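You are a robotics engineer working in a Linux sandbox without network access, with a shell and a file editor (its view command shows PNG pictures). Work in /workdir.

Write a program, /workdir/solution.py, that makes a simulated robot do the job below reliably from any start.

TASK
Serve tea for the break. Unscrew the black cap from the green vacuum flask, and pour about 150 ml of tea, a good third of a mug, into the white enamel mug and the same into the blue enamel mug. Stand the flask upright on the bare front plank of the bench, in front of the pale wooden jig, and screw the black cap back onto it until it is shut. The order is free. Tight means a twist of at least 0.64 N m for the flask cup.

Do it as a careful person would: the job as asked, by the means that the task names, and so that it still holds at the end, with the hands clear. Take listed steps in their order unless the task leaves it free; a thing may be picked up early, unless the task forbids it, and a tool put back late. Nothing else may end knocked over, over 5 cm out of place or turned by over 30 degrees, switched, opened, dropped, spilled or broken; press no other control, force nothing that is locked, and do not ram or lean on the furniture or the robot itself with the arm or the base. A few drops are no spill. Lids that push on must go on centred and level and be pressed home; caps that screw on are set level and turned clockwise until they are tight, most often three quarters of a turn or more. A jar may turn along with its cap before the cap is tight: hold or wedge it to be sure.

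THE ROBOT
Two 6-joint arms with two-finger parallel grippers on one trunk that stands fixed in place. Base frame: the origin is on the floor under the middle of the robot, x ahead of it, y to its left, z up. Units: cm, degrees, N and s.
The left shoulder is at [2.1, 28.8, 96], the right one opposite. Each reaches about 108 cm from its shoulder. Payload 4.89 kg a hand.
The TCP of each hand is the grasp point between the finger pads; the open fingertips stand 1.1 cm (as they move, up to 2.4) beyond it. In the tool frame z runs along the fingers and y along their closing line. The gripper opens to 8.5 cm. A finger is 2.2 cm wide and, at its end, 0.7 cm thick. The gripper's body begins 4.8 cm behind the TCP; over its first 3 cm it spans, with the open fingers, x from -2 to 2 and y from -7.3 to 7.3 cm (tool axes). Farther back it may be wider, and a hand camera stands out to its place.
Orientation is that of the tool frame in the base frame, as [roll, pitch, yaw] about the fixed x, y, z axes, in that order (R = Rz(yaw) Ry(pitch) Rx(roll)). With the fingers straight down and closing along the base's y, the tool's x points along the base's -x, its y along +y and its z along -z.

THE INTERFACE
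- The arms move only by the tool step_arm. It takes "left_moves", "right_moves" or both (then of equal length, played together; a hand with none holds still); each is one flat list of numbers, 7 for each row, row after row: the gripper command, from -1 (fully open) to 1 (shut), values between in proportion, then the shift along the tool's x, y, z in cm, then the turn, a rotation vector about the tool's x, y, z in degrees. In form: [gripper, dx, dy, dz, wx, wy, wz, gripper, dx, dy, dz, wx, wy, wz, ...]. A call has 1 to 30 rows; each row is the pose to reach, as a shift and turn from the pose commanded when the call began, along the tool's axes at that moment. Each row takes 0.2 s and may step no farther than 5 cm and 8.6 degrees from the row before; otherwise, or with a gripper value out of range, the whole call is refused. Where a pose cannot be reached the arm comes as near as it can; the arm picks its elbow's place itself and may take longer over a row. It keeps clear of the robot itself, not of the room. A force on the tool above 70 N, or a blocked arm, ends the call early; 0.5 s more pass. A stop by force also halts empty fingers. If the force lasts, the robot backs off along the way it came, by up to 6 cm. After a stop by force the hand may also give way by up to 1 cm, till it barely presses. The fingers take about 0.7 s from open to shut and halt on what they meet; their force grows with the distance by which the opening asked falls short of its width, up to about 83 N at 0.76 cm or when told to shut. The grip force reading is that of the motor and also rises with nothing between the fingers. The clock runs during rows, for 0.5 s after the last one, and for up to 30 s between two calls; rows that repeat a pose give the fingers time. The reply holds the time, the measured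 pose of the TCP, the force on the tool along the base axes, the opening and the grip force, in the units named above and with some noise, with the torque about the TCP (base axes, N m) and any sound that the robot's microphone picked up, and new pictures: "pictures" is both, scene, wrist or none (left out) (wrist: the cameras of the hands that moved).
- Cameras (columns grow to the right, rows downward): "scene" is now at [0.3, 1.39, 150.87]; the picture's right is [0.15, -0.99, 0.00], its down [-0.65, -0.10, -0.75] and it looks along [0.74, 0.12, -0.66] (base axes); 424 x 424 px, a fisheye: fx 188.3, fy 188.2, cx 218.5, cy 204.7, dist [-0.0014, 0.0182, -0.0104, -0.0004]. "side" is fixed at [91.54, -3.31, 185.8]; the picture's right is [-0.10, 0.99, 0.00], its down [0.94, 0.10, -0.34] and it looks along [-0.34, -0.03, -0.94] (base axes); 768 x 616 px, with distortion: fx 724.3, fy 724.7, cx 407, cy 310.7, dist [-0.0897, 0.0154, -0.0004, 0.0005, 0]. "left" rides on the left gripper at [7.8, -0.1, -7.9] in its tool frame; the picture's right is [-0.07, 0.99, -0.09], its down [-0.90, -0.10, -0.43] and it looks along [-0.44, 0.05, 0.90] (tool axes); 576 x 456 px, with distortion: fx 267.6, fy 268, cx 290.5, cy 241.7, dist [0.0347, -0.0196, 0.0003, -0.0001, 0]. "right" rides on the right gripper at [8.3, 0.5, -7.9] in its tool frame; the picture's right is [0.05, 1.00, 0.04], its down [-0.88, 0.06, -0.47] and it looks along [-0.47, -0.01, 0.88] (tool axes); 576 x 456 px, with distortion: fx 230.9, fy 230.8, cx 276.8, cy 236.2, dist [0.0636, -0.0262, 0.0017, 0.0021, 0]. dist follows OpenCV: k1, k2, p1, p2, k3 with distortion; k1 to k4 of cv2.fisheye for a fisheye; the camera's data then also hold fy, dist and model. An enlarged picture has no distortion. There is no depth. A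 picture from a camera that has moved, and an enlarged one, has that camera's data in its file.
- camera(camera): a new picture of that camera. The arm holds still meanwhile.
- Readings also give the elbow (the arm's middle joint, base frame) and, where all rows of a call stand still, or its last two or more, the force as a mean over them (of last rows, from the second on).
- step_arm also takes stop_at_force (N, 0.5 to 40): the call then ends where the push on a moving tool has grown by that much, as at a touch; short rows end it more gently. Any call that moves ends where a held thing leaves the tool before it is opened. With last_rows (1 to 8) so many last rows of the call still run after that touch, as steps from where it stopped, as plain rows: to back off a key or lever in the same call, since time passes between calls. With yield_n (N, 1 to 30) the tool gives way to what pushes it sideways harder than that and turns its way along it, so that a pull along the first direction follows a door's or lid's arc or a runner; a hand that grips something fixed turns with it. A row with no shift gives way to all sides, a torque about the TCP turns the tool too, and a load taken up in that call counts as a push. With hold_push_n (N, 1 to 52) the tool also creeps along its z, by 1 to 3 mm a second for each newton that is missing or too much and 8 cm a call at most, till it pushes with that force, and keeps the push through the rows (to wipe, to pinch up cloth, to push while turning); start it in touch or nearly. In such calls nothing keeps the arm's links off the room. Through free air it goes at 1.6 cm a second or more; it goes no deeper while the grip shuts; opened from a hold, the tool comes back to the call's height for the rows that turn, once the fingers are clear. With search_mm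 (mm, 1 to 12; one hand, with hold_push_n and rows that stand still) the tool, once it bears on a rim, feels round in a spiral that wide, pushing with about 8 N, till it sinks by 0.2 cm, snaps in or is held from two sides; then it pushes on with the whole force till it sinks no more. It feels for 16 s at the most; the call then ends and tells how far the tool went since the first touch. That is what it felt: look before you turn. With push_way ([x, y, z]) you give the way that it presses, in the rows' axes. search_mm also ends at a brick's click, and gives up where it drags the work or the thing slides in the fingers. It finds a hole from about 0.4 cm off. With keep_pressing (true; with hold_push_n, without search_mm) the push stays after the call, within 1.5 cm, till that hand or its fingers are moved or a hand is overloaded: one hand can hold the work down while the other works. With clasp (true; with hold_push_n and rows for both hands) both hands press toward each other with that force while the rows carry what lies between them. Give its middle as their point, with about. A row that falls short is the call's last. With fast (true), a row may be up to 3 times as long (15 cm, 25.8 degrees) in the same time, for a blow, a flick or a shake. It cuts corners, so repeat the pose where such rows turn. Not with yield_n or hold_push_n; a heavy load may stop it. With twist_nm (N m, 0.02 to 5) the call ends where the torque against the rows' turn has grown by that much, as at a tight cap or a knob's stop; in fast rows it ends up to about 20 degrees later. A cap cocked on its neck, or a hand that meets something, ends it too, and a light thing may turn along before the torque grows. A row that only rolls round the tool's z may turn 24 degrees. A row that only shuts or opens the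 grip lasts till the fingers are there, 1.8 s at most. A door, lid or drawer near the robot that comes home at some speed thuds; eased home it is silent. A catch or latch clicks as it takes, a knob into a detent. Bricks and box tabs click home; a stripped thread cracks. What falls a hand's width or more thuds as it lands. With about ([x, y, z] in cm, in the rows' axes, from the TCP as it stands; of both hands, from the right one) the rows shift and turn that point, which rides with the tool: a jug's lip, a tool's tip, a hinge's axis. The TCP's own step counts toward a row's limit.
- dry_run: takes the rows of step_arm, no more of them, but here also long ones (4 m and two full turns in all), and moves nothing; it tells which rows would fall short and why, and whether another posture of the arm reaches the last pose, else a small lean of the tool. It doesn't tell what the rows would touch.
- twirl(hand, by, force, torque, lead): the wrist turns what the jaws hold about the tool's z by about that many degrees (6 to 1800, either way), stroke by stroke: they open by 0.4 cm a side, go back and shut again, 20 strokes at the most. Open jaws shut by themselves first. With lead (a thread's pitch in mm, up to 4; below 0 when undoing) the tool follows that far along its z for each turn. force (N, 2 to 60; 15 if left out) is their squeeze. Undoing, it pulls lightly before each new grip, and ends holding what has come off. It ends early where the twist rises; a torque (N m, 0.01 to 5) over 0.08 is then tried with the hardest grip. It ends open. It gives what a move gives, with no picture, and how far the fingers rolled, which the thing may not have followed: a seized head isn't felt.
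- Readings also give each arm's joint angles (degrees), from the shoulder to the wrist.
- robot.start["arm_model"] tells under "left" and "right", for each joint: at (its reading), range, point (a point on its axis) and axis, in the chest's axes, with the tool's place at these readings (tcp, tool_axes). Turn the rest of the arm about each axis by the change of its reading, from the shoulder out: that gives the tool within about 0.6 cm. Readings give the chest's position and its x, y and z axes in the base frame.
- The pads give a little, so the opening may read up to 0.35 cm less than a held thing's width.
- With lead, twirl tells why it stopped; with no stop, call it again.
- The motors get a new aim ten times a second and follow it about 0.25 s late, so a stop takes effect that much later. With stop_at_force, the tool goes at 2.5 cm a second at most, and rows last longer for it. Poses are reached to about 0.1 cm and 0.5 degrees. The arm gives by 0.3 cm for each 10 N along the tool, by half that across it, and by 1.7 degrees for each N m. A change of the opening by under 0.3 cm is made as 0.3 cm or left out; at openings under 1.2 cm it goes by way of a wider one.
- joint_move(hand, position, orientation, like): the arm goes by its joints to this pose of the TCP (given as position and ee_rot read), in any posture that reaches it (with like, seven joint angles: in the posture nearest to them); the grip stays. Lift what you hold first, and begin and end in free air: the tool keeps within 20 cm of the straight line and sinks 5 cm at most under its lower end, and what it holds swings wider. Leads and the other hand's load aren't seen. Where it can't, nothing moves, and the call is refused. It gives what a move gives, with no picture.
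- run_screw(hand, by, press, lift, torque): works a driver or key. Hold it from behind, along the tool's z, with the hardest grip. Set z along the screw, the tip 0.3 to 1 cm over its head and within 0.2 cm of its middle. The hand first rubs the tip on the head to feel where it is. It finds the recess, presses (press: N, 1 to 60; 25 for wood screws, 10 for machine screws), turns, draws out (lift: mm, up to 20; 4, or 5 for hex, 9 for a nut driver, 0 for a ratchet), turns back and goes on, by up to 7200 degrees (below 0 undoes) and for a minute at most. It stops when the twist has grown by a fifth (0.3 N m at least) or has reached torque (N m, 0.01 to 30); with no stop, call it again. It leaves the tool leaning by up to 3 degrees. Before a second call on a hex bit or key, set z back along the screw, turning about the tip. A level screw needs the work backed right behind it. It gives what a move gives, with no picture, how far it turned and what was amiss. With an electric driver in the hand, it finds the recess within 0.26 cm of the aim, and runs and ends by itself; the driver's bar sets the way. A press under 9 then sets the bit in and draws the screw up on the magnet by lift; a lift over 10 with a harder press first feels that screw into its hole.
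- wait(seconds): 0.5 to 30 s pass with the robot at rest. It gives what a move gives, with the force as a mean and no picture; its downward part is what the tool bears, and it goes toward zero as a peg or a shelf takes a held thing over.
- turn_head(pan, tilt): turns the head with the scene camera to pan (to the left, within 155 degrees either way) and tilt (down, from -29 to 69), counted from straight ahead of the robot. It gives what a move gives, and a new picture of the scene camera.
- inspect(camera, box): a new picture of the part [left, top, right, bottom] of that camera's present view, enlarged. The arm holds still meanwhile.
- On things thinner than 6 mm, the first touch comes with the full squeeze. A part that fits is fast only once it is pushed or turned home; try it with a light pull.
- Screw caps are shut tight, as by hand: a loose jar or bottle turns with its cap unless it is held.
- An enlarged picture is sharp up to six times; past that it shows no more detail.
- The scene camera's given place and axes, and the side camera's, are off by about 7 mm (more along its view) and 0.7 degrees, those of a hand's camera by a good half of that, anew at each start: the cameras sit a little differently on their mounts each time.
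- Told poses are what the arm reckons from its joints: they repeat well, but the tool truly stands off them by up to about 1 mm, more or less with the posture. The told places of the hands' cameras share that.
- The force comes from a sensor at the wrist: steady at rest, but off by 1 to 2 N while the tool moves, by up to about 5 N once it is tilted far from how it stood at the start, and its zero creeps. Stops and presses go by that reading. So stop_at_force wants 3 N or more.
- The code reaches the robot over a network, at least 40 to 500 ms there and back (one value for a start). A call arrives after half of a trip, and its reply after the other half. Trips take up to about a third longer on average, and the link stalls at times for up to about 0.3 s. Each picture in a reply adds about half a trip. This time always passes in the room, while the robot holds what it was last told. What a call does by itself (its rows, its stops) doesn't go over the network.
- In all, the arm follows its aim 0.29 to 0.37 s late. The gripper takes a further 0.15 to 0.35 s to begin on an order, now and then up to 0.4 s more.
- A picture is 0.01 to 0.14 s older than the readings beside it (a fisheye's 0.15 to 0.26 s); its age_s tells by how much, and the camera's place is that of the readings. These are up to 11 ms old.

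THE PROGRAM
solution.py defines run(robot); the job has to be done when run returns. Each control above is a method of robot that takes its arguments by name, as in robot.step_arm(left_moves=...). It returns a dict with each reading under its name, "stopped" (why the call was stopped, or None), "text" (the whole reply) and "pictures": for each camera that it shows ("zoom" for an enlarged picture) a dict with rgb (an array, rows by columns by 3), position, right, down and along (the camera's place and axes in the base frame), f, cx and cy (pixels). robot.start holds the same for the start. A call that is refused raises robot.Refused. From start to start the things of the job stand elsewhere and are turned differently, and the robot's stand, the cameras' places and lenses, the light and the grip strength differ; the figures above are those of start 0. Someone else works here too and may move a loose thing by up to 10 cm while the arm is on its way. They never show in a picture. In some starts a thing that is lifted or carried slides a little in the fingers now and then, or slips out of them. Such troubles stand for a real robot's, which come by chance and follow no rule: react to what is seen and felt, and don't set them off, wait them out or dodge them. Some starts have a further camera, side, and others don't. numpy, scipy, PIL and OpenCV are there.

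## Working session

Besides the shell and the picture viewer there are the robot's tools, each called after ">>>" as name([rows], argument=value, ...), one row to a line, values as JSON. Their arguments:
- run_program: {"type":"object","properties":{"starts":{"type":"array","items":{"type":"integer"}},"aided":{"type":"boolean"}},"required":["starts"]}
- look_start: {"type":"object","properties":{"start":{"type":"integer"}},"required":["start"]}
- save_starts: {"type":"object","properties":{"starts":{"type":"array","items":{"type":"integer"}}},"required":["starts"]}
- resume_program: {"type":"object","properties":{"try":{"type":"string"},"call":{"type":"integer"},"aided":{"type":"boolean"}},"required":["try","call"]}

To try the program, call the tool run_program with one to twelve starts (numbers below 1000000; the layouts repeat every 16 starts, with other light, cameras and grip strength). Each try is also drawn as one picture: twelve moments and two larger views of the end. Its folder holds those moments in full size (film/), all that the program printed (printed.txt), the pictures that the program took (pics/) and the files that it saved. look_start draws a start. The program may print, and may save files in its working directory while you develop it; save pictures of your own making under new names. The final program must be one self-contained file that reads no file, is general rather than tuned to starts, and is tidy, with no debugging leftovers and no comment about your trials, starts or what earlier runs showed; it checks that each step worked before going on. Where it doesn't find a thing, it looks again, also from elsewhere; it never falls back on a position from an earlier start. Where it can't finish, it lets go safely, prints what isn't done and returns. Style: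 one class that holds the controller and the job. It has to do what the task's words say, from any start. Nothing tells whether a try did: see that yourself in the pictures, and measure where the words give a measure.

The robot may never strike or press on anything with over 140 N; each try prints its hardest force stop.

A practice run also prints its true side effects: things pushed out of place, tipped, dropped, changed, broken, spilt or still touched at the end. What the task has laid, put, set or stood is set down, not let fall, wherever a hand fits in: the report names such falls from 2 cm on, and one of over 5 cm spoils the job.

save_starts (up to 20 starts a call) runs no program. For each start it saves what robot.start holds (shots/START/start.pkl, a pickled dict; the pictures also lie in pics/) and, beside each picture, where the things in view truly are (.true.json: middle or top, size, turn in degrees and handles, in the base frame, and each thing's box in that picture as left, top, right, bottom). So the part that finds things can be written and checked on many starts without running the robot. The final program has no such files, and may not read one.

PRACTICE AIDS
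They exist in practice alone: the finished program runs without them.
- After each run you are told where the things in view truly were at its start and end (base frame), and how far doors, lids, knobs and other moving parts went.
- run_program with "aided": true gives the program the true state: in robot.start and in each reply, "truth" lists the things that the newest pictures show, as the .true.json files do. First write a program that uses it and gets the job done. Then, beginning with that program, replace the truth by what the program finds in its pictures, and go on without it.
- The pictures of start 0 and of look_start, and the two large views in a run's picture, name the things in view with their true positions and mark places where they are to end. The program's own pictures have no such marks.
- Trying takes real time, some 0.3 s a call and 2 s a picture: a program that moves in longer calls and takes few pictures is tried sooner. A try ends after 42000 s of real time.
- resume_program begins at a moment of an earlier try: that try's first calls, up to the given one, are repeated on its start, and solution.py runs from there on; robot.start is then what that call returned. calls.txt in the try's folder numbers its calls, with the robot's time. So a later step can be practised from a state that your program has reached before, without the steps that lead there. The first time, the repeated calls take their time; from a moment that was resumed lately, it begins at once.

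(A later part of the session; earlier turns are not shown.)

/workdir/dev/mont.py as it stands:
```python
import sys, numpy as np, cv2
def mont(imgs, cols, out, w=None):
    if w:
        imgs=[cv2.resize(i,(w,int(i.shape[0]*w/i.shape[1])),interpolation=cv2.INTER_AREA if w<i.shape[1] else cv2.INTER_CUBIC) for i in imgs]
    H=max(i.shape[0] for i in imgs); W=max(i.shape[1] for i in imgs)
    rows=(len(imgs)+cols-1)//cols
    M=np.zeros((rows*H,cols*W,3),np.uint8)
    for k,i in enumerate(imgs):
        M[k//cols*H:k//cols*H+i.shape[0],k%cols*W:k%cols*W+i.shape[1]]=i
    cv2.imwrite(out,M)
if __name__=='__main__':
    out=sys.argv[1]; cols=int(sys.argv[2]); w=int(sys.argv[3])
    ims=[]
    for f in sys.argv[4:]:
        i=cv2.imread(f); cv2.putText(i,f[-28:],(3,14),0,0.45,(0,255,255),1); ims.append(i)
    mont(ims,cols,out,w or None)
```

View /workdir/dev/m2.png

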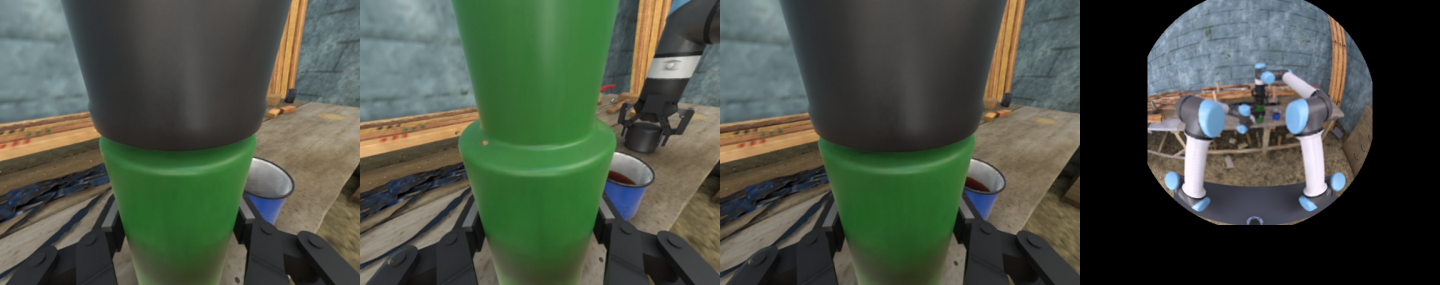

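>>> run_program(starts=[3008,3011,3016,3017,3022,3023])

```text
start 3008: the program ran to its end; ended at 326 s after 129 calls; force stops 0; side effects: none; picture: runs/031_start3008/film.png
truly, at the start (base frame, cm): vacuum flask middle [83.7, -4.8, 89.3], turned 156.0 degrees; enamel mug middle [75.6, 9.1, 80.6], turned -100.0 degrees; enamel mug middle [73.0, -34.7, 80.6], turned -171.0 degrees; bare bench front top [81.2, -0.8, 76.6], turned -89.0 degrees
truly, at the end (base frame, cm): vacuum flask middle [79.1, -4.0, 89.3], turned 153.0 degrees; enamel mug middle [75.6, 9.1, 80.6], turned -100.0 degrees; enamel mug middle [73.0, -34.7, 80.6], turned -171.0 degrees; bare bench front top [81.2, -0.8, 76.6], turned -89.0 degrees; flask cup middle [79.1, -4.0, 99.8], turned -106.0 degrees; raffia tie middle [94.1, -4.0, 76.8]; raffia tie middle [97.1, -6.4, 77.2]; raffia tie middle [97.3, -7.7, 77.1]; raffia tie middle [97.5, -7.9, 76.8]; raffia tie middle [98.3, -5.5, 76.8]; raffia tie middle [99.1, -1.6, 76.8]; raffia tie middle [98.9, -6.6, 77.2]; raffia tie middle [100.0, -3.7, 76.8]; raffia tie middle [99.6, -7.1, 77.0]; raffia tie middle [101.0, -7.4, 76.8]; red-marked batten middle [108.3, -5.2, 83.7], turned -89.0 degrees
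The left mug holds about 160 ml.
The right mug holds about 155 ml.
The cap is tight at 1.25 N m.
Tea is served.

start 3011: the program ran to its end; ended at 318 s after 169 calls; force stops 0; side effects: none; picture: runs/031_start3011/film.png
truly, at the start (base frame, cm): vacuum flask middle [73.4, 1.6, 89.7], turned 79.0 degrees; enamel mug middle [89.1, 37.2, 81.1], turned 129.0 degrees; enamel mug middle [85.5, -19.1, 81.1], turned 46.0 degrees; bare bench front top [82.4, -1.0, 77.1], turned -90.0 degrees; flask cup middle [73.4, 1.6, 100.3], turned 125.0 degrees
truly, at the end (base frame, cm): vacuum flask middle [81.2, -4.0, 89.7], turned 77.0 degrees; enamel mug middle [89.1, 37.2, 81.1], turned 129.0 degrees; enamel mug middle [85.5, -19.1, 81.1], turned 46.0 degrees; bare bench front top [82.4, -1.0, 77.1], turned -90.0 degrees; flask cup middle [81.2, -4.0, 100.3], turned -140.0 degrees; raffia tie middle [95.4, -4.6, 77.3]; raffia tie middle [96.6, -8.2, 77.7]; raffia tie middle [96.8, -7.8, 77.5]; raffia tie middle [98.5, -8.4, 77.3]; raffia tie middle [99.4, -6.1, 77.3]; raffia tie middle [99.0, -7.9, 77.7]; raffia tie middle [100.2, -2.2, 77.3]; raffia tie middle [101.1, -4.3, 77.3]; raffia tie middle [100.5, -10.4, 77.6]; raffia tie middle [102.0, -8.0, 77.3]; red-marked batten middle [109.4, -6.0, 84.2], turned -90.0 degrees
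The left mug holds about 152 ml.
The right mug holds about 147 ml.
The cap is tight at 1.54 N m.
Tea is served.

start 3016: the program ran to its end; ended at 290 s after 144 calls; force stops 0; side effects: none; picture: runs/031_start3016/film.png
truly, at the start (base frame, cm): vacuum flask middle [91.7, -16.2, 89.0], turned -91.0 degrees; enamel mug middle [92.4, 16.3, 80.4], turned 156.0 degrees; enamel mug middle [79.7, -48.2, 80.4], turned 171.0 degrees; bare bench front top [90.1, -8.5, 76.4], turned -93.0 degrees
truly, at the end (base frame, cm): vacuum flask middle [88.7, -12.1, 89.0], turned -129.0 degrees; enamel mug middle [92.4, 16.3, 80.4], turned 156.0 degrees; enamel mug middle [79.7, -48.2, 80.4], turned 171.0 degrees; bare bench front top [90.1, -8.5, 76.4], turned -93.0 degrees; flask cup middle [88.7, -12.1, 99.6], turned -2.0 degrees; raffia tie middle [104.3, -16.6, 76.8]; raffia tie middle [104.7, -13.4, 76.6]; raffia tie middle [105.9, -16.7, 76.6]; raffia tie middle [106.4, -15.9, 76.9]; raffia tie middle [106.9, -14.4, 76.6]; raffia tie middle [107.3, -16.9, 77.0]; raffia tie middle [107.9, -10.5, 76.6]; raffia tie middle [108.7, -12.6, 76.6]; raffia tie middle [109.3, -15.0, 77.0]; raffia tie middle [109.4, -16.4, 76.6]; red-marked batten middle [116.9, -14.7, 83.5], turned -93.0 degrees
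The right mug holds about 160 ml.
The left mug holds about 149 ml.
The cap is tight at 1.11 N m.
Tea is served.

start 3017: the program ran to its end; ended at 274 s after 130 calls; force stops 0; side effects: none; picture: runs/031_start3017/film.png
truly, at the start (base frame, cm): vacuum flask middle [76.2, -13.2, 90.1], turned -101.0 degrees; enamel mug middle [78.8, 14.3, 81.5], turned -65.0 degrees; enamel mug middle [81.5, -49.4, 81.5], turned 5.0 degrees; bare bench front top [83.9, -11.3, 77.5], turned -96.0 degrees; flask cup middle [76.2, -13.2, 100.7], turned -101.0 degrees
truly, at the end (base frame, cm): vacuum flask middle [82.9, -14.0, 90.1], turned -104.0 degrees; enamel mug middle [78.8, 14.3, 81.5], turned -65.0 degrees; enamel mug middle [81.5, -49.4, 81.5], turned 5.0 degrees; bare bench front top [83.9, -11.3, 77.5], turned -96.0 degrees; flask cup middle [82.9, -14.0, 100.7], turned -60.0 degrees; raffia tie middle [95.2, -17.8, 77.9]; raffia tie middle [96.5, -18.8, 77.8]; raffia tie middle [98.3, -17.0, 77.7]; raffia tie middle [99.0, -20.4, 77.7]; raffia tie middle [100.2, -18.2, 77.7]; raffia tie middle [100.8, -20.1, 78.1]; raffia tie middle [101.5, -14.4, 77.7]; raffia tie middle [102.2, -16.6, 77.7]; raffia tie middle [102.4, -21.1, 78.0]; raffia tie middle [102.7, -20.4, 77.7]; red-marked batten middle [110.2, -19.2, 84.6], turned -96.0 degrees
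The right mug holds about 149 ml.
The left mug holds about 157 ml.
The cap is tight at 1.04 N m.
Tea is served.

start 3022: the program ran to its end; ended at 269 s after 131 calls; force stops 0; side effects: none; picture: runs/031_start3022/film.png
truly, at the start (base frame, cm): vacuum flask middle [85.1, -1.7, 88.8], turned 0.0 degrees; enamel mug middle [87.0, 12.9, 80.1], turned 98.0 degrees; enamel mug middle [86.1, -40.9, 80.1], turned 6.0 degrees; bare bench front top [80.7, -1.7, 76.2], turned -88.0 degrees
truly, at the end (base frame, cm): vacuum flask middle [78.7, -3.9, 88.8], turned -3.0 degrees; enamel mug middle [87.0, 12.9, 80.1], turned 98.0 degrees; enamel mug middle [86.1, -40.9, 80.1], turned 6.0 degrees; bare bench front top [80.7, -1.7, 76.2], turned -88.0 degrees; flask cup middle [78.7, -3.9, 99.3], turned 133.0 degrees; raffia tie middle [95.8, -5.1, 76.4]; raffia tie middle [96.7, -7.0, 76.7]; raffia tie middle [97.1, -8.4, 76.4]; raffia tie middle [97.9, -6.1, 76.4]; raffia tie middle [98.1, -7.8, 76.7]; raffia tie middle [98.7, -7.1, 76.7]; raffia tie middle [98.6, -2.2, 76.4]; raffia tie middle [99.5, -4.3, 76.4]; raffia tie middle [100.3, -7.8, 76.6]; raffia tie middle [100.6, -7.9, 76.4]; red-marked batten middle [107.9, -5.7, 83.2], turned -88.0 degrees
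The right mug holds about 157 ml.
The left mug holds about 144 ml.
The cap is tight at 0.91 N m.
Tea is served.

start 3023: the program ran to its end; ended at 279 s after 129 calls; force stops 0; side effects: none; picture: runs/031_start3023/film.png
truly, at the start (base frame, cm): vacuum flask middle [87.1, -4.3, 89.0], turned 134.0 degrees; enamel mug middle [87.6, 19.4, 80.4], turned -16.0 degrees; enamel mug middle [86.5, -23.3, 80.4], turned 81.0 degrees; bare bench front top [84.1, -0.9, 76.4], turned -92.0 degrees
truly, at the end (base frame, cm): vacuum flask middle [81.9, -2.1, 89.0], turned 130.0 degrees; enamel mug middle [87.6, 19.4, 80.4], turned -16.0 degrees; enamel mug middle [86.5, -23.3, 80.4], turned 81.0 degrees; bare bench front top [84.1, -0.9, 76.4], turned -92.0 degrees; flask cup middle [81.9, -2.1, 99.6], turned -113.0 degrees; raffia tie middle [98.0, -5.0, 76.6]; raffia tie middle [99.7, -7.3, 77.0]; raffia tie middle [100.0, -8.8, 76.6]; raffia tie middle [100.9, -6.5, 76.6]; raffia tie middle [101.9, -2.6, 76.6]; raffia tie middle [102.8, -4.7, 76.6]; raffia tie middle [101.9, -8.3, 76.9]; raffia tie middle [102.3, -8.0, 76.9]; raffia tie middle [103.1, -7.1, 77.0]; raffia tie middle [103.5, -8.4, 76.6]; red-marked batten middle [111.0, -6.6, 83.5], turned -92.0 degrees
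The left mug holds about 155 ml.
The right mug holds about 144 ml.
The cap is tight at 1.35 N m.
Tea is served.
```

```bash
cd /workdir/dev; for d in ../runs/031*; do cmp $d/solution.py ../solution.py; echo $d $(grep -c camera $d/calls.txt) $(grep -c step_arm $d/calls.txt) $(grep -c turn_head $d/calls.txt); done; python - <<'E'
import glob,cv2
from mont import mont
def pics(d): return sorted([f for f in glob.glob(d+'/pics/*.png') if f.endswith(('left.png','right.png'))],key=lambda f:int(f.split('/')[-1].split('_')[0]))
ims=[]
for s in ('031_start3011','031_start3016'):
    for f in pics('/workdir/runs/'+s)[9:]:
        i=cv2.imread(f); cv2.putText(i,f'{s[-4:]} '+f.split('/')[-1][:3],(5,50),0,1.8,(0,255,255),4); ims.append(i)
mont(ims,10,'m1.png',150)
ims=[]
for d in sorted(glob.glob('/workdir/runs/031*')):
    i=cv2.imread(pics(d)[-1]); cv2.putText(i,d[-4:],(5,40),0,1.3,(0,255,255),3); ims.append(i)
mont(ims,3,'m2.png',360)
E
```

```text
../runs/031_start3008 34 87 1
../runs/031_start3011 50 111 1
../runs/031_start3016 40 96 1
../runs/031_start3017 35 87 1
../runs/031_start3022 35 88 1
../runs/031_start3023 35 86 1
```

View /workdir/dev/m1.png

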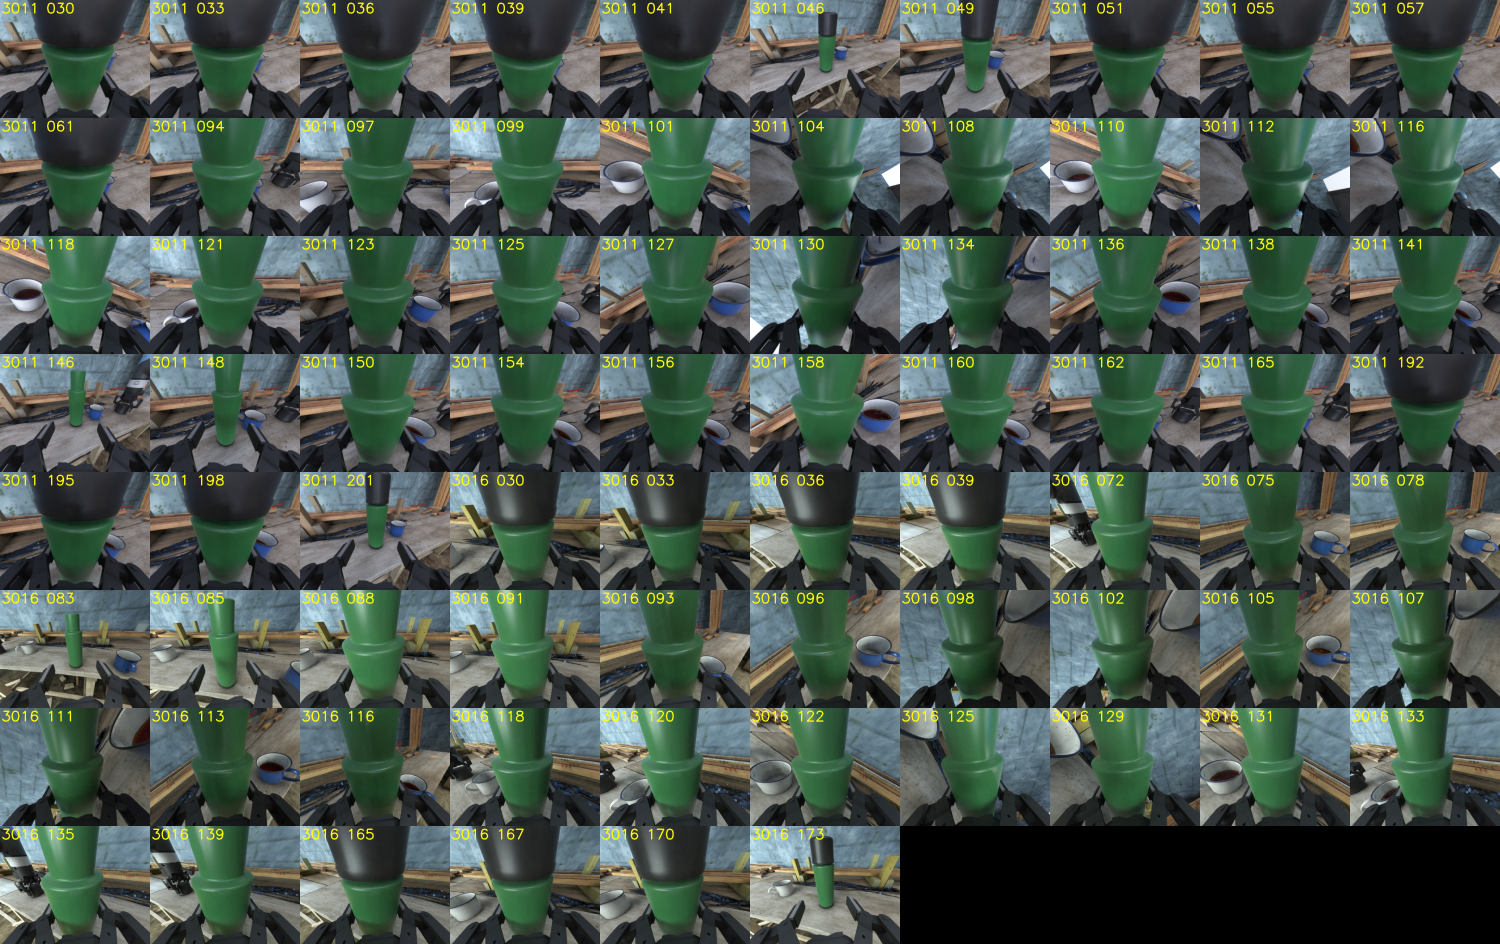

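View /workdir/dev/m2.png

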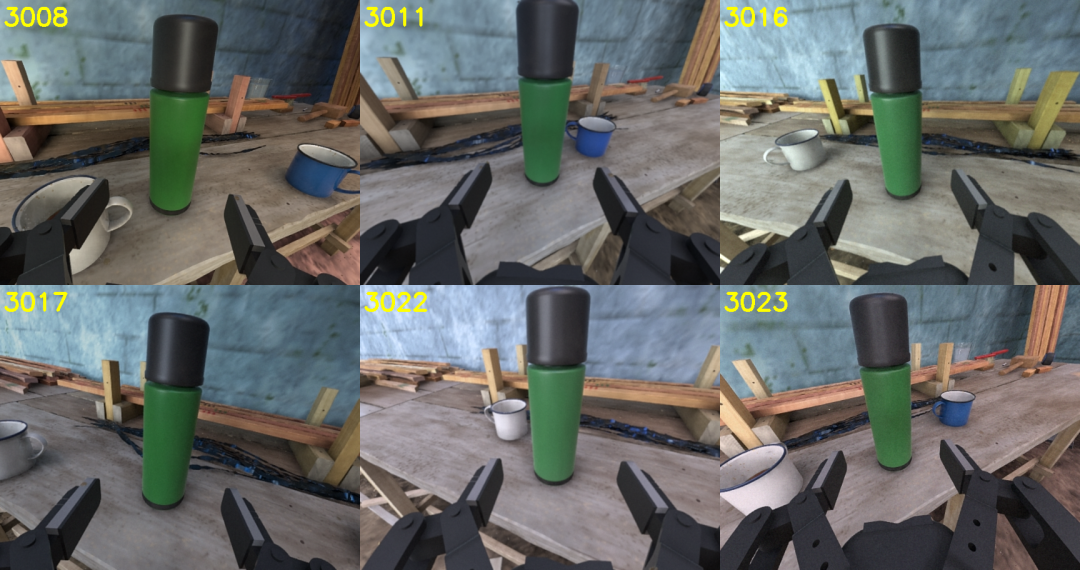

